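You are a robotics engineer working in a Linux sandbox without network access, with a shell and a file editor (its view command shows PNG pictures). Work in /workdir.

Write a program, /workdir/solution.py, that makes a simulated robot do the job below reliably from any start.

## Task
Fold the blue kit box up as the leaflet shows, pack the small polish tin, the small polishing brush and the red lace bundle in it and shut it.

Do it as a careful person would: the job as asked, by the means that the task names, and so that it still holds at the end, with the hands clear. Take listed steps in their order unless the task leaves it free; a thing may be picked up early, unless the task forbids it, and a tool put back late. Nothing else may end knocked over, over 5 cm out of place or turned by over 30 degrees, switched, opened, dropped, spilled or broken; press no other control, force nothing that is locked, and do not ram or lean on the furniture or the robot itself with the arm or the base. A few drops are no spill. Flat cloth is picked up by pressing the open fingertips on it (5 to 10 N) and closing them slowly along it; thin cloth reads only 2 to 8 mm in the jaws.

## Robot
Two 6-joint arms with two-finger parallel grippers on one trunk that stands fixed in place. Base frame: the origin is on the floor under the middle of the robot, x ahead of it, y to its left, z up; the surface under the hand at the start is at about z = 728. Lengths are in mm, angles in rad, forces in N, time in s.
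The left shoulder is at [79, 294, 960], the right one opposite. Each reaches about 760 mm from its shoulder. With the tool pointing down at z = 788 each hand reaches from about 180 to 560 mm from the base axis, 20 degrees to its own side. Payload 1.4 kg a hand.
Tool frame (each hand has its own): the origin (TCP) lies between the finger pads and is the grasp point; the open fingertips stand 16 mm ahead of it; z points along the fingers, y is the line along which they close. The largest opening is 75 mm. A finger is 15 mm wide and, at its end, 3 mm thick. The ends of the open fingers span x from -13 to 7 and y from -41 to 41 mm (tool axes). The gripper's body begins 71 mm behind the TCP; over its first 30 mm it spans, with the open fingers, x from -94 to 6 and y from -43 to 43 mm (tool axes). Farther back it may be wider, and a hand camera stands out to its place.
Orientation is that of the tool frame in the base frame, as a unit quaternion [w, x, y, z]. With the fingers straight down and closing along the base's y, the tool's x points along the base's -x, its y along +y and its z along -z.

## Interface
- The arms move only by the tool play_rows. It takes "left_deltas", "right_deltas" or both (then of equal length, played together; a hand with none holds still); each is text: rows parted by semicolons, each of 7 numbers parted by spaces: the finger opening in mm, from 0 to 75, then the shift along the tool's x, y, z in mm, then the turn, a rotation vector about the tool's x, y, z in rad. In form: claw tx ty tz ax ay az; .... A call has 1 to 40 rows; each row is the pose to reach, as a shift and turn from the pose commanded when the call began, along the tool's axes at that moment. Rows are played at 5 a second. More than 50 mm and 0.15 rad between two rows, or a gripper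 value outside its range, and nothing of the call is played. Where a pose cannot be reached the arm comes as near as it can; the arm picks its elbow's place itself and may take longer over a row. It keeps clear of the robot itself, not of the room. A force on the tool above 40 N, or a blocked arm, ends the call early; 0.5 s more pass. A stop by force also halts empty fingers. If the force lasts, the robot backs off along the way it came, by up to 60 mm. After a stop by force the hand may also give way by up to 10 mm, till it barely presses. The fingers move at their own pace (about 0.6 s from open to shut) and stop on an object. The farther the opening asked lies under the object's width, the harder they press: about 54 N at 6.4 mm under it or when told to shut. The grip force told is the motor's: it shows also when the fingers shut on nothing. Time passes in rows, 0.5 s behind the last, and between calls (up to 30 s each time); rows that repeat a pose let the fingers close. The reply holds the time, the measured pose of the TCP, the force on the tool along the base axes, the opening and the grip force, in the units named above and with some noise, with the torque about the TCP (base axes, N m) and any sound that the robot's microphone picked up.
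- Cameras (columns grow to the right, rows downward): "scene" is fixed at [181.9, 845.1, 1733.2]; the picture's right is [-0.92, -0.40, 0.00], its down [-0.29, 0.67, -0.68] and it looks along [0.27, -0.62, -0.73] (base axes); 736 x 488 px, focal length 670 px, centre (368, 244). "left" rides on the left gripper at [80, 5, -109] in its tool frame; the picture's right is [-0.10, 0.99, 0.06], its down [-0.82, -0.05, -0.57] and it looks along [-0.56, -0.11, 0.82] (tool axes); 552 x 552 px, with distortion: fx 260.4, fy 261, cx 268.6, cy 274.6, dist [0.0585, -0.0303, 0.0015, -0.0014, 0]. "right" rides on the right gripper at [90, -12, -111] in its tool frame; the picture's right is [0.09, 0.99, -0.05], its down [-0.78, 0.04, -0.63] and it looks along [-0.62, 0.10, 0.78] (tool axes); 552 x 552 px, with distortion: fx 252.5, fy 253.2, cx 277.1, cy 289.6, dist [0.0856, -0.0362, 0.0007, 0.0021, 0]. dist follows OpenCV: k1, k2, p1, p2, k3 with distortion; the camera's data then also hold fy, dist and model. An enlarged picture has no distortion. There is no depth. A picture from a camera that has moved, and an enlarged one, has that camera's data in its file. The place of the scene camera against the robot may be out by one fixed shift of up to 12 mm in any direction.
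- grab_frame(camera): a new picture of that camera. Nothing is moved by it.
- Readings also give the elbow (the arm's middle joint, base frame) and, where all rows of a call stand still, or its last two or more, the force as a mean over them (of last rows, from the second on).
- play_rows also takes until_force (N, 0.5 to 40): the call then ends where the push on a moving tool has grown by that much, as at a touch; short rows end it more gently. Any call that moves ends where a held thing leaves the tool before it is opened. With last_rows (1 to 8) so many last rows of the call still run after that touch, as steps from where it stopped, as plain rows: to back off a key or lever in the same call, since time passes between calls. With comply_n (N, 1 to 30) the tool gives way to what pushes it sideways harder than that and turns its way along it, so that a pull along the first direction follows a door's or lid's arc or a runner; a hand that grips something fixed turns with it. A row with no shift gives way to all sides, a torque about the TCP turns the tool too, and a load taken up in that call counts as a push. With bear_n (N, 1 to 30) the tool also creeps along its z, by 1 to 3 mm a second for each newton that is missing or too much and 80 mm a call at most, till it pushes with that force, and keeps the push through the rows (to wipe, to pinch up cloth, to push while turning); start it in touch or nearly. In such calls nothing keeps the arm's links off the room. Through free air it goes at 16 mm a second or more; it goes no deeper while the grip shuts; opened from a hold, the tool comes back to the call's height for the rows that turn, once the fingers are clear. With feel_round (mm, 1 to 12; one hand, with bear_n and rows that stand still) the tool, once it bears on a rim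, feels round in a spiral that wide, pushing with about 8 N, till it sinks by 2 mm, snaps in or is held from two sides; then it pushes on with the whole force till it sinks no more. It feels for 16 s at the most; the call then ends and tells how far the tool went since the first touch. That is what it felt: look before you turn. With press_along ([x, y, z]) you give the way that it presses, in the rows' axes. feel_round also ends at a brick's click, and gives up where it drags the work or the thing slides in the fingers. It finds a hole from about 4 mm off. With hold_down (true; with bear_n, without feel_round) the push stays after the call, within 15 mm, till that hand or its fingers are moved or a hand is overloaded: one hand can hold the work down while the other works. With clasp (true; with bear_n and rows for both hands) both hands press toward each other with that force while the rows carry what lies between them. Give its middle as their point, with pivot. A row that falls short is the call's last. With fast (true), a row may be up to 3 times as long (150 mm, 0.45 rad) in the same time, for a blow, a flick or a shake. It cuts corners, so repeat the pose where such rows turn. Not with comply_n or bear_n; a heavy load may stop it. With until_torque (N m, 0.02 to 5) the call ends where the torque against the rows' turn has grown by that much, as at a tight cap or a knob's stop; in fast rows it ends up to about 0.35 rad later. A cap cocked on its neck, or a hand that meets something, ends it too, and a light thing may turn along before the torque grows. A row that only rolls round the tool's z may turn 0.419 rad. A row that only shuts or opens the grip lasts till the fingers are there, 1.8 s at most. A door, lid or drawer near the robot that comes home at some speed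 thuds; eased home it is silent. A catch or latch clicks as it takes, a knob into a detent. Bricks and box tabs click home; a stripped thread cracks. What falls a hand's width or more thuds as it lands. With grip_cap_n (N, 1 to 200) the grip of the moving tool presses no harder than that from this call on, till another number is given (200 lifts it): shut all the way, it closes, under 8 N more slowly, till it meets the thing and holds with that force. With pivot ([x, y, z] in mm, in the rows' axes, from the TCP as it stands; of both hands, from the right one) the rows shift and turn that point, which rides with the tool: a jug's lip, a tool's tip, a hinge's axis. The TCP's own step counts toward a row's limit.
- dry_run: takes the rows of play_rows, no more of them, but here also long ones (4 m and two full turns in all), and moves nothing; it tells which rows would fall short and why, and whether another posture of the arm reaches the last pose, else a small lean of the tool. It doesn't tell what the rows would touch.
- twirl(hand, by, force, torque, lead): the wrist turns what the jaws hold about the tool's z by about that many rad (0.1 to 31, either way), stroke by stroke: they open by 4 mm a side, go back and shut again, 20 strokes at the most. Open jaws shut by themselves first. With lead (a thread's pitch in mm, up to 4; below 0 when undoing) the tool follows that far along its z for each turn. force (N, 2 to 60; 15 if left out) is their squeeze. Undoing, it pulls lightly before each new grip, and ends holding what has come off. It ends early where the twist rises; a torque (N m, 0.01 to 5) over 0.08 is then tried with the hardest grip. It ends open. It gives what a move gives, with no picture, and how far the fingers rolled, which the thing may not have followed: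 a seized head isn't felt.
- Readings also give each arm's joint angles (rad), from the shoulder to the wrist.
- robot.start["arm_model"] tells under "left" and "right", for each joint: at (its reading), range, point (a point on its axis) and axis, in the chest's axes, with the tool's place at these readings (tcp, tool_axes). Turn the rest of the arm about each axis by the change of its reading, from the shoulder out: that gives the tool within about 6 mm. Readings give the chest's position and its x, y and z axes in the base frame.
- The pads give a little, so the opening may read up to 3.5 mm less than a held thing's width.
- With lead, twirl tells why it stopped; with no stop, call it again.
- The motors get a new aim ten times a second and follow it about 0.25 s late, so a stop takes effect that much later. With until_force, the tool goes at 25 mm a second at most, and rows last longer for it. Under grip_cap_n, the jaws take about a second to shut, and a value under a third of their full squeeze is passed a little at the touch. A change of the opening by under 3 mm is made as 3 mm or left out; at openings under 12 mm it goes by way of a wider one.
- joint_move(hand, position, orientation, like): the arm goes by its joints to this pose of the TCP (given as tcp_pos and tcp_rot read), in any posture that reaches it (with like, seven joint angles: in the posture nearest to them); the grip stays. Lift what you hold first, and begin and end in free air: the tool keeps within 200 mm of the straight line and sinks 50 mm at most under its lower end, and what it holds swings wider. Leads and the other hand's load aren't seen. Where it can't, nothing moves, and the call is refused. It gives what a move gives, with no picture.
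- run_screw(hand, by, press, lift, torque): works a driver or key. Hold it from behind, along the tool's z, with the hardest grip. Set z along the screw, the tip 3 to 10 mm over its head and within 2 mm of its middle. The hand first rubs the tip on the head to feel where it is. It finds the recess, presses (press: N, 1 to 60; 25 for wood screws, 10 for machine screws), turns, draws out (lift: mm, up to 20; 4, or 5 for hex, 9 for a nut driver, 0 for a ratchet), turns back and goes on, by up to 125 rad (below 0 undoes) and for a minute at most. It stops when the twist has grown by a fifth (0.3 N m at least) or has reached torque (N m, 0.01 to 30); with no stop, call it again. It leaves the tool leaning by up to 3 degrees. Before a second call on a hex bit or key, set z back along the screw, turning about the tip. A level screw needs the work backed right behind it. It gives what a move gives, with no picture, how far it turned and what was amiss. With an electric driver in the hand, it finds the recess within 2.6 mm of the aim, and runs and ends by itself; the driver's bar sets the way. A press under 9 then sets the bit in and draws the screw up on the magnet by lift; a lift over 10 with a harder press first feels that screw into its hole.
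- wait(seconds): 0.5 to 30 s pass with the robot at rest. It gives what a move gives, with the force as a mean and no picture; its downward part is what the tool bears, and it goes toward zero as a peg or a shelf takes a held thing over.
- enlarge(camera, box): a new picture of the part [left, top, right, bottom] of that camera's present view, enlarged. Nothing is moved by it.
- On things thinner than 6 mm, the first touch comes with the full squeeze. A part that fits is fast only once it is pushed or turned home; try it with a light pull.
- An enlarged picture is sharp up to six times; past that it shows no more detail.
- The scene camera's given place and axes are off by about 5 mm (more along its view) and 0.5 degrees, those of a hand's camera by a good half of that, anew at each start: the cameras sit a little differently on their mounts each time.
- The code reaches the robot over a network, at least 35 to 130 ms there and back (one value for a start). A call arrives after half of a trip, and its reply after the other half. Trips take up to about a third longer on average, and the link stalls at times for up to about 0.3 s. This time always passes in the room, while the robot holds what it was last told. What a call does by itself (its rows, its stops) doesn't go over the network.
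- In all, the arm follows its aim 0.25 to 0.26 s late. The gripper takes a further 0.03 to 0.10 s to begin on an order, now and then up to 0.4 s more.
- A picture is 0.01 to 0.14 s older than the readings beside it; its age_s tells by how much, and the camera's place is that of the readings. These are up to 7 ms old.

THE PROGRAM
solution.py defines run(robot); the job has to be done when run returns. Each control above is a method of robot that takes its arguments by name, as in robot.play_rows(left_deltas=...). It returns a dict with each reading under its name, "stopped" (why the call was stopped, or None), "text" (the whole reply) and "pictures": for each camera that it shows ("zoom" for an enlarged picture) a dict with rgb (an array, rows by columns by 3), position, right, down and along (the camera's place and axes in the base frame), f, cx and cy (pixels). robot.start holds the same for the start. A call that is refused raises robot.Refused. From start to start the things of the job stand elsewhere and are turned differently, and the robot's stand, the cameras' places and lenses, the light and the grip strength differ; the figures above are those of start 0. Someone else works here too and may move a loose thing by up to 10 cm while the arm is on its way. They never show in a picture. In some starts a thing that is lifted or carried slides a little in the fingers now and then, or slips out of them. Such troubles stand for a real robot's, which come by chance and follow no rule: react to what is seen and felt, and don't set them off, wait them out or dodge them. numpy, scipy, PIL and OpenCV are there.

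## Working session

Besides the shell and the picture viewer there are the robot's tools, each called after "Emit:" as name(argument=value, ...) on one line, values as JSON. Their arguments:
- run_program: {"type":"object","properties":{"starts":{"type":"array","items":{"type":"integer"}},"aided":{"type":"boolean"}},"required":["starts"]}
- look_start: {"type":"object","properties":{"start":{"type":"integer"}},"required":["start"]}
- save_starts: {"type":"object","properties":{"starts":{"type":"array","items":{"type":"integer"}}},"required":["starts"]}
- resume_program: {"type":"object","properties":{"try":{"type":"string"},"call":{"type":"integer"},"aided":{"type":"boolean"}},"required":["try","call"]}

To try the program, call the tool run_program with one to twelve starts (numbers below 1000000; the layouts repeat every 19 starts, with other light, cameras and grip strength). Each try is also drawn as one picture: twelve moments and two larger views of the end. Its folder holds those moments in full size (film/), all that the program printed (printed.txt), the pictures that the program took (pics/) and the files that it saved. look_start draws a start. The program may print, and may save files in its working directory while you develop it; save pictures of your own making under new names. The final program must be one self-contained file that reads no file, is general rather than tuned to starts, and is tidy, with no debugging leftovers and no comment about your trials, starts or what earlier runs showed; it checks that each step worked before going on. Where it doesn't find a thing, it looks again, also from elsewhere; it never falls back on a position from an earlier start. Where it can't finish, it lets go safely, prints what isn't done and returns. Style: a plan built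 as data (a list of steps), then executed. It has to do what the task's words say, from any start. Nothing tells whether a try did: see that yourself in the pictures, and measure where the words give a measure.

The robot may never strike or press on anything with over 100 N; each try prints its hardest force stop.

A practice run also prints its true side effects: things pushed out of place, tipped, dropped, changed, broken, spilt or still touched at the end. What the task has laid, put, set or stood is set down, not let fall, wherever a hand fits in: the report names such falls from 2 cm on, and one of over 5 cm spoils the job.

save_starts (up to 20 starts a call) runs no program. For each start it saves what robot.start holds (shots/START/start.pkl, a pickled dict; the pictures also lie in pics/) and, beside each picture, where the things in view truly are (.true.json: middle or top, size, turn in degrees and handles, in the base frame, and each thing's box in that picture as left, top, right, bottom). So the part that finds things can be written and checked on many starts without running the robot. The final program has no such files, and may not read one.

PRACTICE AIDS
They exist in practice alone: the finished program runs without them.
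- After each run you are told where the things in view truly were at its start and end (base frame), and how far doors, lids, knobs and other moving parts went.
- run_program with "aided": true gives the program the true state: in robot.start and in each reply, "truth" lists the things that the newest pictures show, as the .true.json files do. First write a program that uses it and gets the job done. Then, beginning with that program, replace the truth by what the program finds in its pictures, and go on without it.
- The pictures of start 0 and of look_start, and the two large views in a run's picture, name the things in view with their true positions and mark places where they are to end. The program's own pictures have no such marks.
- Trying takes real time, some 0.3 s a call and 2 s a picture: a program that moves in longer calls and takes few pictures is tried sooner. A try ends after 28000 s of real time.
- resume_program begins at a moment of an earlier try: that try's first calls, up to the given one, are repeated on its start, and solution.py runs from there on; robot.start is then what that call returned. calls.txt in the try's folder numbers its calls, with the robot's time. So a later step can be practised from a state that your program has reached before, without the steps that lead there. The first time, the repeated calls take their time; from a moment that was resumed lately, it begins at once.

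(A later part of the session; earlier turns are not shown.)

```bash
cd /workdir && cat dev/x0.py dev/x1.py
```

```text
import pickle,base64,time
np.set_printoptions(precision=1, suppress=True, linewidth=200)
HAND0=np.array([[0,-1,0],[-1,0,0],[0,0,-1.]]).T
def aim(lean=0,az=0,spin=0): return rot(Z,az)@rot(Y,lean)@rot(Z,spin-az)@HAND0
class Count:
    def __init__(s,r): s.r=r; s.n=0; s.start=r.start; s.Refused=r.Refused
    def __getattr__(s,k):
        def f(**kw): s.n+=1; return getattr(s.r,k)(**kw)
        return f
class Job:
    def __init__(s,robot):
        s.rig=Rig(robot); s.truth={}; s.note(robot.start); s.views={h:[] for h in HANDS}
    def note(s,r):
        s.seen={t['name'].replace('blue kit box ',''):t for t in r.get('truth') or []}; s.truth.update(s.seen); b=s.truth['blue kit box']
        if not hasattr(s,'z'): s.z=(b['foot_top_z'][0]+b['foot_top_z'][1]-3+b['centre'][2]-1.5)/3
        ax=[t['axis'] for n,t in s.seen.items() if n=='front wall']
        s.yaw=b['yaw']
        if ax: s.yaw+=wrap(np.degrees(np.arctan2(ax[0][1],ax[0][0]))+180-s.yaw)
        s.c=vec(*b['centre'][:2],s.z); s.B=rot(Z,s.yaw); return r
    def see(s,tag='',cam='scene',zoom=None):
        r=s.note(s.rig.robot.grab_frame(camera=cam) if zoom is None else s.zoom(*zoom)); b=s.truth['blue kit box']
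        print(tag,b['centre'],round(s.yaw,1),b.get('tilt'),' '.join('%s=%.0f'%(''.join(w[0] for w in k.split()),v['now']) for k,v in s.seen.items() if abs(v.get('now',0))>1))
    def zoom(s,P,w=100):
        u,v=project(s.scene,s.c+s.B@vec(*P)); return s.rig.robot.enlarge(camera='scene',box=[int(max(0,u-w)),int(max(0,v-w*.66)),int(min(736,u+w)),int(min(488,v+w*.66))])
    def M(s,h): return s.B@np.diag([-SIDE[h],1,1])
    def goal(s,h,P,R,gap=0,F=(0,0,0),at=(0,0,0)):
        M=s.M(h); return Goal(s.c+M@(vec(*P)-R@vec(*at)),M@R@np.diag([1,-SIDE[h],1]),gap,M@vec(*F))
    def where(s,h,at=(0,0,0)):
        p,R=s.rig.arms[h].pose(); return s.M(h).T@(p+R@(vec(*at)*[1,-SIDE[h],1])-s.c)
    def rep(s,h,at=(0,0,0),tag=''):
        a=s.rig.arms[h]; print(' ',tag,h[0],s.where(h,at),'lag',s.M(h).T@(a.goal.tip-a.pose()[0]),'F',s.M(h).T@a.goal.force,'gap',a.gap)
    def calibrate(s):
        s.scene={k:v for k,v in s.rig.robot.start['pictures']['scene'].items() if k!='rgb'}
        for P,R in [((130,0,120),aim(0,0,20)),((130,-40,60),aim(10,0,90)),((90,0,60),aim(45,20,20)),((100,40,100),aim(35,-50,40)),((90,30,50),aim(20,-40,-10))]:
            s.rig.move({h:[s.goal(h,P,R,60)] for h in HANDS},hold=4,step=30,turn=.12)
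            for h in HANDS:
                a=s.rig.arms[h]; a.learn_friction(); pic=s.rig.robot.grab_frame(camera=h)['pictures'][h]; p,R_=a.forward(a.joints)
                x,A,n,med=fit_flat(pic,s.c,s.B,p)
                if n>60: s.views[h].append((a.joints,a.sense,p-exp(-x[3:])@x[:3],exp(-x[3:])@R_,np.linalg.inv(np.linalg.inv(A+1e-9*np.eye(6))+np.diag([.3,.3,.3,.002,.002,.002])**2)))
        for h in HANDS:
            a=s.rig.arms[h]
            for it in range(4):
                H=np.diag(ERROR_SPREAD**-2.); G=H@(ERROR_MEAN-a.error); rs=[]
                for q,se,p,R,Wt in s.views[h]:
                    P,A,t,Ra=a.chain(q); J=np.r_[a.jacobian(q),A.T]
                    F=np.concatenate([J*c for c in a.causes(q,se)]+[np.block([[np.eye(3),np.cross(np.eye(3),t-P[0]).T],[np.zeros((3,3)),np.eye(3)]]),np.block([[Ra,np.cross(Ra.T,Ra@[-85,0,126]).T],[np.zeros((3,3)),Ra]])],1)
                    pp,RR=a.pose(q,se); r=np.r_[p-pp,log(R@RR.T)]-F[:,LENS]@a.error[LENS]; H+=F.T@Wt@F; G+=F.T@Wt@r; rs.append(r@Wt@r)
                a.error=a.error+np.linalg.solve(H,G)
            print('cal',h,np.array(rs),a.friction*1e3); a.goal=Goal(*a.pose(),a.goal.gap)
    def travel(s,goals,top=90):
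        paths={}
        for h,g in goals.items():
            a=s.rig.arms[h].goal; up=lambda g:g.shifted(Z*max(0,s.z+top-g.tip[2]))
            paths[h]=[up(a),up(g),g]
        s.rig.move(paths,step=25,turn=.12,hold=2)
def run(robot):
    robot=Count(robot)
    if STATE: j,robot.n,k0=pickle.loads(base64.b64decode(STATE)),*STATE_AT; job=Job.__new__(Job); job.__dict__=j; arms=job.rig; job.rig=Rig.__new__(Rig); job.rig.robot=robot; job.rig.arms={}
    else: job=Job(robot); k0=0; arms={}
    rd=job.rig.read
    def read(r):
        job.now={t['name'][13:]:t.get('now') for t in r['truth']}
        for l in r.get('text','').split('\n'):
            if 'sound' in l.lower() or 'heard' in l.lower(): print('  >>',l)
        return rd(r)
    job.rig.read=read
    od=Arm.orders
    def orders(a,goals):
        o=job.rig.arms[OTHER[a.name]]; B=[a.balls(g) for g in goals]; bc=min(map(body_clearance,B)); tb=min((b[:,2]-b[:,3])[[0,1,2,3,4,8,9,10,14,15,16]].min() for b in B)-job.z
        bad=[g for g in goals if not a.reaches(g)]
        if bad or bc<5 or tb<10: print('  !!',a.name,'body %.0f table %.0f'%(bc,tb),np.round(a.solve(bad[-1]),2).tolist() if bad else '')
        return od(a,goals)
    Arm.orders=orders
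    pl=job.rig.play
    def play(o):
        A=job.rig.arms; c=min(clearance(*[A[h].balls(Goal(*o[h][i]) if h in o else Goal(*A[h].command,A[h].goal.gap)) for h in HANDS]) for i in range(len(next(iter(o.values())))))
        if c<0: print('  !! arms %.0f'%c)
        pl(o)
    job.rig.play=play
    for h,d in arms.items(): a=job.rig.arms[h]=Arm.__new__(Arm); a.__dict__=d; a.goal=Goal(**a.goal)
    for k,(f,*args) in enumerate(PLAN):
        if k<k0: continue
        print('##',k,f.__name__,*args); f(job,*args)
        pickle.dump((dict(job.__dict__,rig={h:dict(a.__dict__,goal=a.goal.__dict__) for h,a in job.rig.arms.items()}),robot.n),open(f'ck{k+1}.pkl','wb'))
def hold(s,h,P,R,N=20,gap=20):
    s.rig.move({h:[s.goal(h,(*P,3),R,gap),s.goal(h,(*P,3),R,gap,(0,0,-N))]},step=6)
def unhold(s,h):
    a=s.rig.arms[h]; s.rig.move({h:[a.goal.shifted(0*Z),a.goal.shifted(15*Z)]},step=6)
def sweep(s,h,o,axis,u0,angles,r,R,gap,at,F,most,settle=2):
    G=[];Wy=[]
    for a in angles:
        u=rot(axis,a)@u0; n=np.cross(axis,u); G.append(s.goal(h,vec(*o)+r*u-1.5*n,R(a) if callable(R) else R,gap,n*(F(a) if callable(F) else F),at(n) if callable(at) else at)); Wy.append(s.M(h)@n)
    s.rig.push(h,G,Wy,most,settle)
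def lift_side(s,h,N=10):
    o=OTHER[h]; RH=aim(25,0,90); at=(0,1.5,0)
    s.travel({o:s.goal(o,(30,0,20),RH,20),h:s.goal(h,(150,0,25),aim(0,0,0),0)})
    hold(s,o,(30,0),RH,28)
    def arc(a,F,Ft,r=45):
        u=rot(-Y,a)@X; n=np.cross(-Y,u); return s.goal(h,vec(96.5,0,1.5)+(r-.35*F)*u-1.5*n,aim(-a*.5,0,0),0,-F*u+Ft*n,at)
    s.rig.move({h:[arc(0,0,0,52),arc(0,0,-1,50)]},step=5)
    s.rig.move({h:[arc(0,2,-1),arc(0,4,-1.5)]},step=4); s.rig.move({h:[arc(0,N,-4)]},step=4); print(s.where(h,at),end=' ')
    for a in range(0,45,6):
        s.rig.move({h:[arc(a,N,min(a*.24,4.9))]},step=5,hold=0); e=s.now.get(h+' side',-1); d=rot(Y,e)@(s.where(h,at)-[96.5,0,1.5]); print('%.0f:%.1f/%.1f'%(e,45-d[0],d[2]+1.5),end=' ')
        if d[0]<35: break
    else: s.rig.move({h:[arc(30,N*.7,2.5),arc(18,2,0),arc(18,0,0,55)]},step=5)
    s.see('rel',h)
def side(s,h):
    R=aim(45,0,0); at=(0,-15,0); gap=30
    s.rig.move({h:[s.goal(h,(150,0,40),aim(20,0,0),gap,at=at),s.goal(h,(150,0,8),R,gap,at=at)]},turn=.12)
    s.rig.move({h:[s.goal(h,(148,0,2),R,gap,(0,0,-.5),at),s.goal(h,(130,0,2),R,gap,(-1,0,-.5),at)]},step=5); s.rep(h,at,s.now.get(h+' side'))
    sweep(s,h,(96.5,0,1.5),-Y,X,(12,30,50,70,90),33,R,gap,at,5,14,0); s.rep(h,at,s.now.get(h+' side'))
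    s.rig.move({h:[s.goal(h,(112,0,32),R,gap,(-1,0,0),at),s.goal(h,(128,0,22),R,gap,at=at),s.goal(h,(150,0,25),R,gap,at=at),s.goal(h,(145,0,18),R,0),s.goal(h,(130,0,18),R,0)]},step=8)
    R=lambda a:aim(np.clip(170-a,15,45),0,0)
    sweep(s,h,(96.5,0,1.5),-Y,X,[45,70,90,110,128,138,149],36,R,0,(0,1.5,0),lambda a:a/35 if a<130 else 9,12,4); s.rig.read(s.rig.robot.wait(seconds=5)); s.rep(h,tag=s.now.get(h+' side'))
    s.rig.move({h:[s.goal(h,vec(96.5,0,1.5)+38*rot(-Y,b)@X,R(b)) for b in range(136,60,-12)]},step=5); s.see('rel',h)
    unhold(s,OTHER[h])
def lead(R,n,d):
    V=np.array([(x,y*(1.5+.2*e),-e) for e in(0,d) for x in(4,-4-.7*e) for y in(1,-1)]); v=V@R.T; k=(v@n).max()
    return R.T@(k*n)
def ears(s,h):
    o=OTHER[h]; RH=aim(22,0,10); P=(55,0)
    for e,end in((-1,'front'),(1,'back')):
        R=lambda a:aim(np.interp(a,(50,110),(30,12)),0,np.clip(90+e*(a-90),10,100 if e>0 else 140))
        g={h:s.goal(h,(125,e*106,12),R(0))}
        if e<0: g[o]=s.goal(o,(*P,20),RH,0)
        s.travel(g,70)
        if e<0: hold(s,o,P,RH,20,0)
        arc=lambda a,r,z,F=1,b=None:s.goal(h,vec(96.5,63.2*e,z)+r*rot(Z*e,a)@Y*e,R(b or a),0,F*rot(Z*e,a)@-X)
        for A in [(-15,45,12),(10,45,12),(35,45,12)],[(55,43,14)],[(75,40,18)],[(95,37,22)],[(115,37,22),(136,38,20)]:
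            s.rig.move({h:[arc(*a) for a in A]},step=6); s.rep(h,tag=(s.now.get(f'{h} {end} ear'),s.now.get(f'{h} side')))
        s.rig.read(s.rig.robot.wait(seconds=3))
        s.rig.move({h:[arc(b,42,20,0,136) for b in(115,90,70,50)]},step=8); s.see('rel',h)
    unhold(s,o)
def tip(s,e,lean,by):
    P=vec(98,-20 if e<0 else -12,20); R=aim(lean,-90*e,0); o=vec(0,66.5*e,1.5); name='front wall' if e<0 else 'back wall'
    s.travel({h:s.goal(h,P-45*R[:,2],R,36) for h in HANDS})
    s.rig.move({h:[s.goal(h,P,R,36)] for h in HANDS},step=10); s.rig.move({h:[s.goal(h,P,R,0)] for h in HANDS},hold=3); s.rep(LEFT); s.rep(RIGHT)
    arc=lambda h,a:s.goal(h,o+rot(X,-e*a)@(P-o),rot(X,-e*a)@R,0,(0,0,-min(a/8,3)))
    for A in (10,20),(30,),(40,by):
        s.rig.move({h:[arc(h,a) for a in A] for h in HANDS}); s.rep(RIGHT,tag=(a:=A[-1],s.now.get(name)))
    s.rig.read(s.rig.robot.wait(seconds=3)); print([(t['name'][13:],t.get('now',t.get('tilt'))) for t in s.rig.robot.grab_frame(camera='scene')['truth']])
    s.rig.move({h:[arc(h,a).shifted(0*Z) for a in np.linspace(by,0,7)] for h in HANDS})
    s.rig.move({h:[s.goal(h,P,R,30)] for h in HANDS},hold=3); s.rig.move({h:[s.goal(h,P-50*R[:,2],R,30)] for h in HANDS}); s.see('rel',RIGHT); s.see('rel',LEFT)
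def ang(s,*names): return [s.now.get(n) for n in names]
FW=('front wall','wall top','inner wall','right front ear','left front ear','right side','left side')
def roll(s,h):
    o=OTHER[h]; RH=aim(28,0,20); P=(45,15); R=aim(18,0,90); x=25; u=lambda a:vec(0,-np.cos(np.radians(a)),np.sin(np.radians(a))); H=vec(x,-66.5,1.5)
    s.travel({o:s.goal(o,(*P,20),RH,0),h:s.goal(h,(x,-166,20),R,0)},70)
    hold(s,o,P,RH,28,0)
    for A in (22,35,50),(65,80),(95,):
        s.rig.push(h,[s.goal(h,H+93*u(a)+[0,-4,-14],R,0,3*u(a+90)) for a in A],[s.M(h)@u(a+90) for a in A],7,0); s.rep(h,tag=ang(s,*FW))
    def pt(t,rho=31):
        b=min(90,.6*t); return H+45*Z+7*u(90+b)+rho*u(90+t)-2.5*u(180+t)
    for t in range(30,166,15):
        gap=0 if t<40 else min(56,pt(t)[1]+84)
        s.rig.push(h,[s.goal(h,pt(t)-[0,gap/2,0],R,gap,7*u(180+t))],[s.M(h)@u(180+t)],16,0); s.rep(h,(0,-gap/2,0),tag=(t,ang(s,*FW)))
    s.see('',h)
def squeeze(s,h):
    R=aim(18,0,90); x=25; o=OTHER[h]; RH=aim(28,0,20)
    for gap in 5,8:
        s.rig.move({h:[s.goal(h,(x,-63,16),R,gap)]},hold=5); s.rep(h,tag=ang(s,*FW))
        if gap==5: unhold(s,o); s.travel({o:s.goal(o,(55,-60,55),RH,0)},65)
    for F in 0,5,10,15,20,25,30:
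        s.rig.move({o:[s.goal(o,(55,-60,48),RH,0,(0,0,-F))]},hold=2); s.rep(o,tag=ang(s,*FW)+[s.rig.arms[h].gap])
    print(s.rig.robot.wait(seconds=1)['text'])
    s.rig.move({h:[s.goal(h,(x,-63,16),R,40)]},hold=3); s.rep(h,tag=ang(s,*FW)); unhold(s,o); s.rep(h,tag=ang(s,*FW)); s.rig.move({h:[s.goal(h,(x,-63,70),R,40)]},hold=3); s.rep(h,tag=ang(s,*FW)); s.see('rel',h)
LD=('back wall','lid','right lid wing','left lid wing','lid flap')
def lidgoal(s,h,beta,lid,P,R,gap=0,F=(0,0,0),at=(0,0,0),Fw=(0,0,0)):
    H=vec(0,66.5,1.5)+45*rot(X,beta)@Y; L=rot(X,beta+lid-90)
    return s.goal(h,H+L@vec(*P),L@R,gap,L@vec(*F)+Fw,at)
def back(s,h):
    o=OTHER[h]; RH=aim(28,-40,70); P=(30,-22); gap=40; at=(0,-20,0); r=108; x=110
    R=lambda a:rot(Z,np.interp(a,(20,80),(-20,0)))@aim(55,0,np.interp(a,(20,90),(10,90)))
    arc=lambda a,x,F=0:s.goal(h,vec(x,66.5,1.5)+rot(X,a)@vec(0,r,-1.5),R(a),gap,F*rot(X,a)@Z,at)
    s.travel({o:s.goal(o,(*P,20),RH,0),h:arc(10,150)},90)
    hold(s,o,P,RH,28,0); s.rig.move({h:[arc(10,x)]},step=10)
    for A in (22,35),(50,65),(80,92):
        s.rig.move({h:[arc(a,x,2.5) for a in A]}); s.rep(h,at,ang(s,*LD))
    s.rig.read(s.rig.robot.wait(seconds=2))
    s.rig.move({h:[lidgoal(s,h,90,0,(x,0,63),R(90),0,(0,-1,0))]},hold=4); s.rep(h,tag=ang(s,*LD))
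    unhold(s,o); s.rig.move({o:[s.goal(o,(70,-20,80),RH,gap),s.goal(o,(160,0,110),R(90),gap),lidgoal(s,o,90,0,(160,0,80),R(90),gap),lidgoal(s,o,90,0,(x,0,63),R(90),gap)]})
    s.rig.move({o:[lidgoal(s,o,90,0,(x,0,63),R(90),0)]},hold=4); s.rep(o,tag=ang(s,*LD))
    for b,l in (70,30),(60,50),(60,66):
        s.rig.move({k:[lidgoal(s,k,b,l,(x,0,63),R(90),0,Fw=(0,0,-4))] for k in HANDS}); s.rep(o,tag=ang(s,*LD))
    s.rig.read(s.rig.robot.wait(seconds=2))
    s.rig.move({k:[lidgoal(s,k,55,35,(x,0,63),R(90),0)] for k in HANDS}); s.rep(o,tag=ang(s,*LD)); s.see('',zoom=((0,60,60),110))
def sync(s,h):
    a=s.rig.arms[h]; print('before',(a.inverse(*a.command)-a.joints)*1e3,a.sense); p,R=a.command
    r=s.rig.read(s.rig.robot.joint_move(hand=h,position=(p-TIP*R[:,2]).tolist(),orientation=np.roll(Rotation.from_matrix(R).as_quat(),1).tolist()))
    print('after',(a.inverse(*a.command)-a.joints)*1e3,r['stopped'],[l for l in r['text'].split('\n') if not l.startswith(('left_','right_','chest'))])
BL=(48,38)
def squash(s,h,w,F=3):
    d=np.interp(w,(90,130),(24,29)); P=vec(92.3,0,72)+rot(Z,-w)@vec(d,1.5,0); gap=50 if w<100 else 2-P[1]
    return lidgoal(s,h,*BL,P+[0,gap/2,0],aim(65,0,90),gap,(-F*np.sin(np.radians(w)),0,0))
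def wg(s,h,w,gap=0,d=17.7): return lidgoal(s,h,*BL,vec(92.3,0,63+(d-17.7)*.7)+d*rot(Z,-w)@X,rot(Z,-w)@aim(55,0,90),gap)
def fg(s,h,f=0,gap=0,out=0):
    R=rot(X,f)@aim(40,0,90); return lidgoal(s,h,*BL,vec(45,0,123)+14*rot(X,f)@Z-out*R[:,2],R,gap)
def wings(s):
    for W in [(20,0),(40,0),(60,0),(80,0),(100,0),(125,0)],[(110,20),(90,40),(75,60),(68,80),(63,100),(60,125)]:
        s.rig.move({h:[wg(s,h,w[h==LEFT]) for w in W] for h in HANDS},hold=10); s.rep(RIGHT,tag=ang(s,*LD))
    s.rig.move({h:[wg(s,h,w[h==LEFT]) for w in ((66,110),(68,90),(68,68))] for h in HANDS})
    h=LEFT; s.rig.move({h:[wg(s,h,68,16)]},hold=3); s.rig.move({h:[wg(s,h,68,16,60),lidgoal(s,h,*BL,(140,-20,170),aim(45,-20,70),40)]})
def takeflap(s,h):
    s.rig.move({h:[fg(s,h,0,40,60),fg(s,h,0,40)]}); s.rig.move({h:[fg(s,h)]},hold=4); s.rep(h,tag=ang(s,*LD))
def pinch(s,h):
    R=aim(65,0,90)
    if h==RIGHT: s.rig.move({h:[wg(s,h,68,16)]},hold=3); s.rig.move({h:[wg(s,h,68,16,55),lidgoal(s,h,*BL,(135,-30,85),aim(60,-30,60),30)]})
    else: s.rig.move({h:[fg(s,h,0,30)]},hold=3); s.rig.move({h:[fg(s,h,0,30,60),lidgoal(s,h,*BL,(150,0,150),R,50)]})
    s.rig.move({h:[lidgoal(s,h,*BL,(125,0,75),R,50)]},hold=3)
    for w in 60,75,90,105,120,135,148:
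        s.rig.move({h:[squash(s,h,w,min(3,(w-60)/15))]},step=5,hold=2); s.rep(h,tag=(w,ang(s,*LD)))
    s.rig.move({h:[lidgoal(s,h,*BL,(52,-7,72),R,16)]},step=5,hold=15); s.rep(h,tag=ang(s,*LD))
    s.rig.move({h:[lidgoal(s,h,*BL,(60,-18,72),R,60),lidgoal(s,h,*BL,(130,-18,90),R,60),lidgoal(s,h,*BL,(150,0,170),R,50)]},step=8,hold=3); s.see('',h)
PLAN=[(Job.calibrate,),(lift_side,RIGHT),(side,RIGHT),(lift_side,LEFT),(side,LEFT),(ears,RIGHT),(ears,LEFT),(tip,-1,17,48),(roll,RIGHT),(squeeze,RIGHT),(tip,1,37,46),(back,RIGHT),(wings,),(takeflap,LEFT),(pinch,RIGHT),(takeflap,RIGHT),(pinch,LEFT)]
```

```bash
cd /workdir && cat dev/x2.py dev/x3.py dev/mk.py dev/lib.py; cat dev/mk_old.py 2>/dev/null || cat mk_old.py
```

```text
def wgoal(s,h,b,w,gap=0,off=(0,0,0),y=178):
    T=rot(X,b); return s.goal(h,vec(0,66.5,1.5)+T@(vec(92.3,y-66.5,0)+off+20*rot(-Y,w)@X),T@aim(90-w,0,0)@rot(Y,-12),gap)
def wings(s,b=18):
    s.travel({h:wgoal(s,h,b,35,50,(25,0,-8)) for h in HANDS})
    s.rig.move({h:[wgoal(s,h,b,35,50,(-8,0,-12))] for h in HANDS},step=10); s.rep(RIGHT,tag=ang(s,*LD))
    s.rig.move({h:[wgoal(s,h,b,35,30,(-3,0,-9)),wgoal(s,h,b,35,15,(0,0,-4)),wgoal(s,h,b,35,0)] for h in HANDS},hold=4); s.rep(RIGHT,tag=ang(s,*LD)); s.rep(LEFT)
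    for W in [(60,35),(80,35),(105,35)],[(85,55),(65,75),(55,90),(55,105)]:
        s.rig.move({h:[wgoal(s,h,b,w[h==LEFT]) for w in W] for h in HANDS},hold=6); s.rep(RIGHT,tag=ang(s,*LD))
    s.rig.move({h:[wgoal(s,h,b,w[h==LEFT]) for w in ((57,80),(57,57))] for h in HANDS})
    s.rig.move({h:[wgoal(s,h,b,57,14)] for h in HANDS},hold=3); s.rig.move({h:[wgoal(s,h,b,57,14,(22,0,34))] for h in HANDS}); s.see('',RIGHT)
def wing(s,h,x0=92.3,L=36.7,y=180):
    o=OTHER[h]; RH=aim(42,-30,90); e=x0+L; name=h+' lid wing'; P=lambda b,n:vec(25,66.5,1.5)+rot(X,b)@vec(0,70,n)
    R=lambda a:rot(X,22)@aim(np.clip(170-a,20,52),0,0)
    s.travel({o:s.goal(o,P(18,15),RH,0),h:s.goal(h,(e+15,y,50),R(0),0)})
    s.rig.move({o:[s.goal(o,P(9,1.5),RH,0)]},step=6); hold(s,o,(25,136.5),RH,16,0); s.rep(o,tag=ang(s,*LD))
    s.rig.move({h:[s.goal(h,(e+6,y,15),R(0),0),s.goal(h,(e-11,y,15),R(0),0)]},step=8,hold=2)
    fold(s,h,vec(x0,y,1.5),50,150,L-8,R,lambda a:(a-45)/16,name)
    s.rig.read(s.rig.robot.wait(seconds=3)); s.rep(h,tag=s.now.get(name))
    s.rig.move({h:[s.goal(h,vec(x0,y,1.5)+(L-7)*rot(-Y,b)@X,R(b)) for b in range(150,50,-15)]},step=5)
    s.rig.move({h:[s.goal(h,(e+15,y,40),R(0),0)]})
    s.rig.move({o:[s.goal(o,P(0,1.5),RH,0),s.goal(o,P(9,1.5),RH,0),s.goal(o,P(18,15),RH,0)]},step=6); s.see('rel',h)

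def fold(s,h,o,a,end,r,R,F,name,at=(0,1.5,0)):
    arm=s.rig.arms[h]; extra=np.zeros(2); M=s.M(h)
    for i in range(16):
        b=min(a+20,end); u=rot(-Y,b)@X; n=np.cross(-Y,u); f=F(b)+extra[1]
        g=s.goal(h,o+r*u+(.37*f-1.5)*n,R(b),0,f*n+extra[0]*u,at); s.rig.move({h:[g]},step=6,hold=2)
        j=arm.jacobian(arm.joints); more=M.T@np.linalg.solve(j/STIFFNESS@j.T,g.tip-arm.pose()[0])
        extra=np.clip(extra+vec(.3*more@u,.6*more@n),(-1,-F(b)),(1,8))
        d=s.where(h,at)-o-(.37*f-1.5)*n; a=np.degrees(np.arctan2(d[2],d[0]))%360; print('   %.0f %.0f r%.1f'%(b,a,np.hypot(d[0],d[2])),extra,s.now.get(name))
        if a>end-3: break
def fg(s,h,b,l,f,gap=0,out=0,x=30):
    R=rot(X,f)@aim(55,0,90); return lidgoal(s,h,b,l,vec(x,0,123)+14*rot(X,f)@Z-out*R[:,2],R,gap)
def back(s,h,top=116):
    o=OTHER[h]; RH=aim(28,-40,70); P=(45,-22); gap=50; at=(0,-25,0); r=186
    R=lambda a:rot(Z,np.interp(a,(20,80),(-25,0)))@aim(55,0,np.interp(a,(20,90),(10,90)))
    arc=lambda a,x,F=0:s.goal(h,vec(x,66.5,1.5)+rot(X,a)@vec(0,r,-1.5),R(a),gap,F*rot(X,a)@Z,at)
    s.travel({o:s.goal(o,(*P,20),RH,0),h:arc(11,140)},100)
    hold(s,o,P,RH,24,0); s.rig.move({h:[arc(11,64)]},step=10); s.rep(h,at,ang(s,*LD))
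    for A in (22,35),(50,65),(80,96):
        s.rig.move({h:[arc(a,np.interp(a,(35,80),(60,30)),1.5) for a in A]}); s.rep(h,at,ang(s,*LD))
    s.rig.move({h:[lidgoal(s,h,90,8,(30,-12,137),R(90),26),fg(s,h,90,8,0)]},hold=4); s.rep(h,tag=ang(s,*LD))
    for b,l,f in (75,0,40),(60,0,80),(42,0,top):
        s.rig.move({h:[fg(s,h,b,l,f)]},hold=2); s.rep(h,tag=ang(s,*LD))
    s.rig.read(s.rig.robot.wait(seconds=2)); s.see('',zoom=((0,80,60),120))
    s.rig.move({h:[fg(s,h,47,0,66)]}); s.rig.move({h:[fg(s,h,47,0,66,16)]},hold=3); s.rig.move({h:[fg(s,h,47,0,66,16,70)]}); unhold(s,o); s.see('',h)



def servo(s,h,G,lo,hi,settle=1):
    arm=s.rig.arms[h]; o=OTHER[h]; other=s.rig.arms[o]; M=s.M(h); extra=getattr(s,'extra',np.zeros(3))
    for g in G+G[-1:]*settle:
        p,R=other.pose(); T=exp(Z*log(R@s.held[1].T)[2]); g=replace(g,tip=s.held[0]+(p-s.held[0])*[1,1,0]+T@(g.tip-s.held[0]))
        f=np.clip(M.T@g.force+extra,lo,hi); s.rig.move({h:[replace(g,force=M@f)],o:[replace(other.goal,force=M@vec(-f[0],-f[1],-8))]},step=6,hold=2)
        j=arm.jacobian(arm.joints); extra=f-M.T@g.force+.5*M.T@np.linalg.solve(j/STIFFNESS@j.T,g.tip-arm.pose()[0])
    s.extra=extra; p,R=other.pose(); print('      B',M.T@(p-s.held[0]),np.degrees(M.T@log(R@s.held[1].T)),other.gap)
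FAR=(4,-20,0); NEAR=(4,20,0)
def onlid(s,h,b,l,off=0,F=(0,0,0),x=None,r=98):
    H=vec(0,66.5,1.5)+45*rot(X,b)@Y; t=b+l; L=rot(X,t-90); x=np.interp(t,(50,85),(55,0)) if x is None else x
    az=np.interp(t,(50,90),(-20,0))
    return s.goal(h,H+L@vec(x,2+off,r),aim(55,az,az+np.interp(t,(90,136,158),(0,40,64))),40,F,FAR)
def psi(s,h): p=s.where(h,FAR); return '%.1f r%.0f'%(np.degrees(np.arctan2(p[2]-48,72-p[1])),np.hypot(p[2]-48,72-p[1]))

GR=aim(57,0,90); GP=vec(79,-63.2,41.5)
def lower(s,h):
    o=OTHER[h]; R=GR; P=GP; rep=lambda:s.rep(h,FAR,tag=(psi(s,h),ang(s,*LD)))
    s.travel({o:s.goal(o,P+[0,0,22],R,28),h:onlid(s,h,40,6,28,x=130)},100)
    s.rig.move({o:[s.goal(o,P,R,28)]},step=10,hold=3); s.rig.move({o:[s.goal(o,P,R,2)]},hold=4); s.rep(o,tag=ang(s,*FW))
    s.rig.move({h:[onlid(s,h,40,6,28)],o:[s.goal(o,P,R,2,(0,0,-8))]},step=10); s.held=s.rig.arms[o].pose(); s.rep(o)
    for A in [(55,8,14,(0,-.7,.3)),(70,10,5,(0,-1.2,0))],[(85,13,0,(0,-1.7,0))]:
        s.rig.move({h:[onlid(s,h,*a) for a in A]},step=10,hold=2); rep()
    for l,F in (26,(0,-1.7,-.7)),(39,(0,-1.4,-1.5)),(50,(0,-1,-2)),(60,(0,-.7,-2.2)),(68,(0,-.5,-2.2)):
        servo(s,h,[onlid(s,h,88,l,0,F)],(-1,-3,-4),(1,0,1)); rep()
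    s.see('',o)
def tuck(s,h):
    o=OTHER[h]; rep=lambda:s.rep(h,NEAR,tag=(psi(s,h),ang(s,*LD))); s.held=s.rig.arms[o].pose()
    R=lambda t:rot(X,np.interp(t,(0,30),(0,18)))@aim(55,0,np.interp(t,(-22,0,30),(64,90,105)))
    far=s.where(h,FAR)
    servo(s,h,[s.goal(h,far,R(t),40,(0,0,-2.2),FAR) for t in (-8,4)],(-.5,-1,-5),(.5,1,0)); rep()
    for y,z,t,Fy,Fz in (-55,79,10,2,-2.5),(-49,76,16,4,-2.5),(-46,73,22,5.5,-2.5),(-46,67,25,5.5,-2.5),(-47,61,28,5.5,-2.5),(-48,56,28,5.5,-2.5):
        servo(s,h,[s.goal(h,(0,y,z),R(t),40,(0,Fy,Fz),NEAR)],(-1,0,-6),(1,12,0)); rep()
    s.rig.move({h:[s.goal(h,(0,-62,53),R(28),40,(0,0,-1),NEAR),s.goal(h,(0,-62,48),R(28),40,(0,0,-12),NEAR)],o:[s.rig.arms[o].goal.shifted(0*Z)]},step=5,hold=2); rep()
    s.rig.move({o:[s.goal(o,GP+[0,-3,0],GR,14)]},hold=3); rep(); s.rig.move({o:[s.goal(o,GP+[18,-3,15],GR,14)]},step=4,hold=2); rep(); s.rep(o); s.rig.move({o:[s.goal(o,GP+[70,-3,40],GR,14)]},step=10); rep(); s.see('',o)
    s.rig.move({h:[s.goal(h,(0,-62,50),R(28),40,(0,0,0),NEAR)]}); far=s.where(h,FAR)
    s.rig.move({h:[s.goal(h,far,R(t),40,(0,0,-1.5),FAR) for t in (20,0,-15)]},step=6,hold=2); rep()
    for z,F in (62,2),(55,2),(48,3),(48,6),(48,10),(48,15): s.rig.move({h:[s.goal(h,(0,far[1]-3,z),R(-15),40,(0,0,-F),FAR)]},step=5,hold=2); rep()
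    s.rig.read(s.rig.robot.wait(seconds=5)); s.see('',o); unhold(s,h); rep(); s.rig.move({h:[s.rig.arms[h].goal.shifted(60*Z)]})
    for i in range(3): s.rig.read(s.rig.robot.wait(seconds=5)); print(ang(s,*LD))
    s.see('',o)
PLAN=PLAN[:11]+[(wings,),(wing,RIGHT),(wing,LEFT),(back,RIGHT),(lower,RIGHT),(tuck,RIGHT)]
LD=('back wall','lid','lid flap')

def tuck(s,h):
    o=OTHER[h]; rep=lambda:s.rep(h,NEAR,tag=(psi(s,h),ang(s,*LD))); s.held=s.rig.arms[o].pose()
    R=lambda t:rot(X,np.interp(t,(0,30),(0,18)))@aim(55,0,np.interp(t,(-22,0,30),(64,90,105)))
    far=s.where(h,FAR); r=np.hypot(far[2]-48,72-far[1]); far=vec(0,72-r*np.cos(.36),48+r*np.sin(.36))
    servo(s,h,[s.goal(h,far,R(t),40,(0,0,-2.2),FAR) for t in (-8,4)],(-.5,-.3,-5),(.5,.5,0)); rep()
    s.rig.move({o:[s.goal(o,GP,GR,2),s.goal(o,GP,GR,20)]},hold=2); rep()
    RB=aim(20,0,0); at=(4,-35,0)
    s.rig.move({o:[s.goal(o,GP+[25,0,20],GR,20),s.goal(o,(140,-50,75),GR,20),s.goal(o,(135,85,70),aim(30,0,30),50),s.goal(o,(35,84,50),RB,70,at=at),s.goal(o,(35,80,8),RB,70,at=at)]},turn=.12); rep(); s.see('',o)
    s.rig.move({o:[s.goal(o,(35,75,2),RB,70,at=at),s.goal(o,(35,75,0),RB,70,(0,0,-8),at)]},step=5); rep(); s.rep(o,at); s.held=s.rig.arms[o].pose()
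    for y,z,t,Fy,Fz in (-55,79,10,2,-2.5),(-49,76,16,4,-2.5),(-46,73,22,5.5,-2.5),(-46,67,25,5.5,-2.5),(-47,61,28,5.5,-2.5),(-48,56,28,5.5,-2.5):
        servo(s,h,[s.goal(h,(0,y+2,z),R(t),40,(0,Fy,Fz),NEAR)],(-1,0,-6),(1,12,0)); rep()
    s.see('',o); far=s.where(h,FAR)
    s.rig.move({h:[s.goal(h,far,R(t),40,(0,0,-2),FAR) for t in (20,0,-15)],o:[s.goal(o,(35,75,0),RB,70,(0,0,-8),at)]},step=6,hold=2); rep()
    for z,F in (60,2),(53,2),(49,2): servo(s,h,[s.goal(h,(0,far[1]-3,z),R(-15),40,(0,0,-F),FAR)],(-.5,-.3,-8),(.5,.5,0)); rep()
    s.rig.read(s.rig.robot.wait(seconds=4)); unhold(s,h); rep(); s.rig.move({h:[s.rig.arms[h].goal.shifted(60*Z)],o:[s.goal(o,(35,75,0),RB,70,at=at),s.goal(o,(35,88,10),RB,70,at=at),s.goal(o,(60,90,90),RB,70,at=at)]})
    for i in range(3): s.rig.read(s.rig.robot.wait(seconds=20)); print(ang(s,*LD))
    s.see('',o)
PLAN[-1]=(tuck,RIGHT)
"""mk.py [extra dev files] [@run:step] [:stop] [final] -> solution.py from src/*.py (+ hook.py unless 'final')"""
import sys,base64,glob,re
src=''.join(open(f).read() for f in sorted(glob.glob('/workdir/src/[a-z]_*.py'))); st='\nSTATE=None\n'; stop=99
for a in sys.argv[1:]:
    if a[0]=='@':
        r,k=a[1:].split(':'); d=glob.glob(f'/workdir/runs/{int(r):03d}_*')[0]; f=glob.glob(f'{d}/ck{k}_*.pkl')[0]; n=int(re.findall(r'_(\d+)\.pkl',f)[0])
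        st=f'\nSTATE={base64.b64encode(open(f,"rb").read())!r}\nSTATE_AT=({n},{k})\n'; print('resume',d.split('/')[-1],'call',n)
    elif a[0]==':': stop=int(a[1:])
    elif a!='final': src+=open(f'/workdir/dev/{a}.py').read()
if 'final' not in sys.argv: src+=open('/workdir/dev/hook.py').read()+st+f'STOP={stop}\n'
open('/workdir/solution.py','w').write(src); compile(src,'s','exec')
"""offline: all of src/ in one namespace + helpers"""
import glob,pickle,json,time,sys
for f in sorted(glob.glob('/workdir/src/[a-y]_*.py')): exec(compile(open(f).read(),f,'exec'))
from util import sheet
np.set_printoptions(precision=1,suppress=True,linewidth=200)
STARTS=sorted(int(p.split('/')[-1]) for p in glob.glob('/workdir/shots/*'))
def truth(n):
    out={}
    for m in [k for k in STARTS if k%19==n%19 and k!=n]+[n]:
        for f in glob.glob(f'/workdir/shots/{m}/pics/*.true.json'):
            T=json.load(open(f)); T=T if isinstance(T,list) else T.get('things',T); out.update({t['name']:t for t in T})
    return out
def start_views(n):
    s=pickle.load(open(f'/workdir/shots/{n}/start.pkl','rb')); arms={h:Arm(h,s) for h in HANDS}
    return arms,[View(s['pictures'][h],arms[h],arms[OTHER[h]]) for h in HANDS]
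def draw(box,v,gain=1.0):
    im=np.clip(v.rgb*gain*(.6+.4*v.free[...,None])+(1-v.free[...,None])*[25,0,0],0,255).astype(np.uint8)
    p,o,_=box.edges(v); px=v.project(p); met=v.find_edges(px,o,2)[1]
    for q,m in zip(np.rint(px).astype(int),met): im[q[1],q[0]]=(0,255,0) if m else (255,0,0)
    return im
def start_fit(n):
    arms,views=start_views(n)
    box=match_silhouette(Box((420,0,728),0),views,300,range(0,360,6))[0]
    S={v:match_silhouette(box,[v],60,range(-12,13,3)) for v in views}
    good={v:s[0] for v,s in S.items() if s[1]>9000}
    fit=Fit(box,list(good),[300,300,8,60]+[.01]*14,{a:np.diag(ERROR_SPREAD**2) for a in arms.values()})
    fit.pull_to(good); fit.follow_edges((16,12,8,5,3,3)); return arms,views,box
def true_in(box,n,name):
    T=truth(n); b=T['blue kit box']; t=T[name]; d=box.yaw-b['yaw']
    return box.origin+rot(Z,d)@(vec(*t['centre'])-b['centre'])*[1,1,0]+Z*t['size'][2],t['yaw']+d
NAMES={'tin':'small polish tin','brush':'small polishing brush','laces':'red lace bundle'}
def survey(n,run='051'):
    s=pickle.load(open(f'/workdir/shots/{n}/start.pkl','rb')); arms={h:Arm(h,s) for h in HANDS}; views=[]
    for h,pic,st in pickle.load(open(f'/workdir/runs/{run}_start{n}/survey.pkl','rb')):
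        for k,a in arms.items(): a.joints,a.sense,a.gap=st[k]
        views.append(View(pic,arms[h],arms[OTHER[h]]))
    box=match_silhouette(Box((420,0,728),0),views,300,range(0,360,6))[0]
    S={v:match_silhouette(box,[v],60,range(-12,13,3)) for v in views}
    good={v:s[0] for v,s in S.items() if s[1]>9000}
    fit=Fit(box,list(good),[300,300,8,60]+[.01]*14,{a:np.diag(ERROR_SPREAD**2) for a in arms.values()})
    fit.pull_to(good); fit.follow_edges((16,12,8,5,3,3)); return arms,views,box
SURV=(97,100,106,113,117,129,130)
"""mk.py file... [@run:step]  -> solution.py (optionally with a checkpoint embedded)"""
import sys,pickle,base64,glob
src=''; st='\nSTATE=None\n'
for a in sys.argv[1:]:
    if a[0]=='@':
        r,k=a[1:].split(':'); d=glob.glob(f'/workdir/runs/{int(r):03d}_*')[0] if r.isdigit() else '/workdir/runs/'+r; j,n=pickle.load(open(f'{d}/ck{k}.pkl','rb'))
        st=f'\nSTATE={base64.b64encode(pickle.dumps(j))!r}\nSTATE_AT=({n},{k})\n'; print('resume',d.split('/')[-1],'call',n)
    else: src+=open(f'/workdir/dev/{a}.py').read()
open('/workdir/solution.py','w').write(src+st); compile(src,'s','exec')
```

```bash
cd /workdir && ls runs | tail -30 && ls runs/048* && cat runs/048*/printed.txt | head -60 && cat dev/util.py dev/last.py dev/fake.py
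```

```text
026_start6
027_start6
028_start6
029_start6
030_start6
031_start6
032_start6
033_start6
034_start6
035_start6
036_start6
037_start6
038_start6
039_start6
040_start6
041_start6
042_start6
043_start6
044_start6
045_start6
046_start6
047_start6
048_start6
051_start100
051_start106
051_start113
051_start117
051_start129
051_start130
051_start97
calls.txt
ck17.pkl
film
film.png
pics
printed.txt
solution.py
## 16 tuck right
      B [-0.1 -0.3 -0.1] [ 0.   0.  -0.1] 8.9
  ('21.1 r100', [87.4, 72.0, 61.8]) r [ -0.6 -61.1  81.4] lag [ 0.2  1.5 -1.5] F [-0.3  0.  -2.5] gap 40.1
  ('21.2 r99', [87.6, 71.9, 62.9]) r [ -0.2 -60.   80.9] lag [-0.3  0.5 -1.1] F [-0.3  0.  -2.5] gap 40.1
  ('21.0 r98', [87.7, 72.0, 62.9]) r [  0.3 -59.9  80.4] lag [-0.8  0.4 -0.7] F [-0.3  0.  -2.5] gap 40.1
 [392.0, 31.0, 741.0] -92.3 0 bw=88 lf=63 wt=84 l=72 iw=96 fw=89 rlw=99 llw=101 rs=90 ls=89
  ('20.7 r100', [87.7, 72.0, 62.9]) r [  0.1 -60.9  80.4] lag [-0.8  0.3 -0.7] F [-0.3 -0.  -2.5] gap 40.1
   l [35.1 80.4  1.4] lag [ 0.  -5.  -1.3] F [ 0.  0. -8.] gap 69.6
      B [ 0.  -1.3 -0.3] [-0.3 -0.1 -0. ] 69.6
  ('19.7 r93', [88.5, 74.7, 67.6]) r [  5.6 -54.6  72.6] lag [-5.7  0.3  6.7] F [-0.5  1.9 -2.1] gap 40.3
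      B [ 0.2 -2.9  0.1] [-0.4 -0.1 -0.1] 69.4
  ('22.8 r89', [88.5, 74.1, 84.3]) r [  4.6 -48.6  71.8] lag [-5.  -1.1  4.4] F [-1.   3.6 -1.4] gap 40.3
      B [ 0.  -3.9  0.2] [-0.6 -0.2 -0.4] 69.4
  ('24.4 r90', [88.6, 73.7, 87.4]) r [  4.6 -47.4  70.7] lag [-5.4 -0.8  2.5] F [-1.   5.3 -2. ] gap 40.3
      B [ 0.1 -3.6  0.7] [-0.5 -0.2 -0.5] 69.4
  ('21.3 r87', [88.7, 74.5, 99.1]) r [  2.5 -45.5  62.8] lag [-3.7 -2.5  4.2] F [-0.5  4.9 -1.8] gap 40.3
      B [-0.1 -3.   0.5] [-0.5 -0.  -0.5] 69.4
  ('19.6 r88', [88.8, 76.4, 99.7]) r [  2.  -45.9  58.8] lag [-3.4 -3.   2.3] F [-0.5  4.2 -1.1] gap 40.3
      B [-0.  -2.9 -0.4] [-0.6 -0.  -0.5] 69.4
  ('16.3 r87', [88.8, 78.8, 99.9]) r [  1.8 -46.7  53.6] lag [-2.8 -1.9  2.4] F [-0.9  3.5 -0.7] gap 40.3
 [399.0, 28.0, 741.0] -92.3 0 bw=89 lf=100 wt=84 iw=96 l=79 fw=89 rlw=99 llw=101 rs=90 ls=89
  ('13.9 r90', [86.1, 80.5, 92.2]) r [-11.7 -54.   79.1] lag [-1.4 -3.   3. ] F [ 0.  0. -2.] gap 40.1
      B [-0.  -0.1 -0.4] [-1.4  0.6 -0.2] 69.6
  ('14.1 r90', [86.1, 80.7, 92.1]) r [-13.3 -53.6  78.7] lag [ 6.3 -6.6 -9.4] F [-0.2 -0.3 -0.6] gap 40.1
      B [-0.6  0.6 -0.4] [-1.6  0.9 -0.2] 69.6
  ('3.8 r95', [87.0, 90.7, 88.4]) r [ -8.  -60.6  64.5] lag [ 0.1  1.3 -1.4] F [ 0.5 -0.3 -1.2] gap 40.1
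      B [-0.6  0.5 -0.9] [-1.6  0.9 -0.2] 69.6
  ('0.9 r95', [87.3, 93.4, 86.2]) r [ -7.7 -61.   59.7] lag [ 0.2  1.5 -0.6] F [ 0.   0.1 -1.8] gap 40.1
  ('9.6 r97', [87.3, 93.5, 86.1]) r [ -7.5 -61.8  74.3] lag [-0.   2.2 -0.3] F [0. 0. 0.] gap 40.1
[87.3, 93.5, 86.1]
[87.3, 93.5, 86.1]
[87.3, 93.5, 86.1]
 [398.0, 28.0, 741.0] -92.3 0 wt=84 bw=87 lbe=89 l=94 lf=86 iw=96 fw=89 llw=100 ls=89 rlw=99 rs=90
import json, numpy as np, cv2
from PIL import Image
def load(p):
    p=p[:-4] if p.endswith('.png') else p
    d=json.load(open(p+'.json')); d['rgb']=np.array(Image.open(p+'.png').convert('RGB')); return d
def project(pic,P):
    P=np.asarray(P,float); d=P-np.array(pic['position'])
    z=d@np.array(pic['along']); x=d@np.array(pic['right'])/z; y=d@np.array(pic['down'])/z
    if pic.get('dist') is not None:
        k1,k2,p1,p2,k3=pic['dist']; r2=x*x+y*y; g=1+k1*r2+k2*r2**2+k3*r2**3
        x,y=x*g+2*p1*x*y+p2*(r2+2*x*x), y*g+p1*(r2+2*y*y)+2*p2*x*y
    return np.stack([pic['cx']+pic['f']*x,pic['cy']+pic.get('fy',pic['f'])*y],-1)
def rect(pic,c,yaw,xr,yr,s):
    a=np.radians(yaw); ex=np.array([np.cos(a),np.sin(a),0]); ey=np.array([-np.sin(a),np.cos(a),0])
    X,Y=np.meshgrid(np.arange(xr[0],xr[1],1/s),np.arange(yr[1],yr[0],-1/s))
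    uv=project(pic,np.array(c)+X[...,None]*ex+Y[...,None]*ey).astype(np.float32)
    return cv2.remap(pic['rgb'],uv[...,0]-.5,uv[...,1]-.5,cv2.INTER_CUBIC)
def sheet(files,out,cols=3,scale=1.0,crop=None):
    ims=[Image.open(f).convert('RGB') if isinstance(f,str) else Image.fromarray(f) for f in files]
    if crop: ims=[i.crop(crop) for i in ims]
    ims=[i.resize((int(i.size[0]*scale),int(i.size[1]*scale)),Image.LANCZOS) for i in ims]
    w=max(i.size[0] for i in ims);h=max(i.size[1] for i in ims)
    W=Image.new('RGB',(cols*w,h*((len(ims)+cols-1)//cols)))
    for k,i in enumerate(ims): W.paste(i,((k%cols)*w,(k//cols)*h))
    W.save(out)
import sys,glob
from util import *
d=sorted(glob.glob('/workdir/runs/*'))[-1] if len(sys.argv)<5 else glob.glob('/workdir/runs/%03d_*'%int(sys.argv[4]))[0]
f=sorted(glob.glob(d+'/pics/*.png'))[-int(sys.argv[1]):]; print(d,[x.split('/')[-1] for x in f])
sheet(f,'/tmp/s.png',int(sys.argv[2]),float(sys.argv[3]))
"""offline dry check of solution.py with an ideal robot: fake.py cx [z]"""
import sys,pickle,numpy as np,os,collections
sys.path.insert(0,'/workdir'); os.chdir('/tmp')
import solution as S
cx=float(sys.argv[1]); z=float(sys.argv[2]) if len(sys.argv)>2 else 730
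st=pickle.load(open('/workdir/shots/6/start.pkl','rb'))
tr=[dict(name='blue kit box',centre=[cx,0,z+1.5],yaw=-90,foot_top_z=[z,z+3])]+[dict(name='blue kit box '+n,now={'back wall':55,'lid':35}.get(n,0),axis=[0,1,0]) for n in S.PANELS]
class R:
    Refused=KeyError; start=dict(st,truth=tr)
    def __init__(s):
        s.r=dict(s.start,stopped=None); s.a={h:S.Arm(h,st) for h in S.HANDS}
    def play_rows(s,**kw): return s.r
    wait=joint_move=grab_frame=enlarge=play_rows
S.Arm.read0=S.Arm.read
def read(a,r):
    if hasattr(a,'goal'): a.joints=a.solve(a.goal); a.gap=a.goal.gap
    else: a.read0(r)
S.Arm.read=read
def cal(s): s.scene=st['pictures']['scene']
S.PLAN[0]=(cal,)
S.print=lambda *a,**k: print(*a) if a and isinstance(a[0],str) and ('!!' in a[0] or '##' in a[0]) else 0
S.run(R())
```

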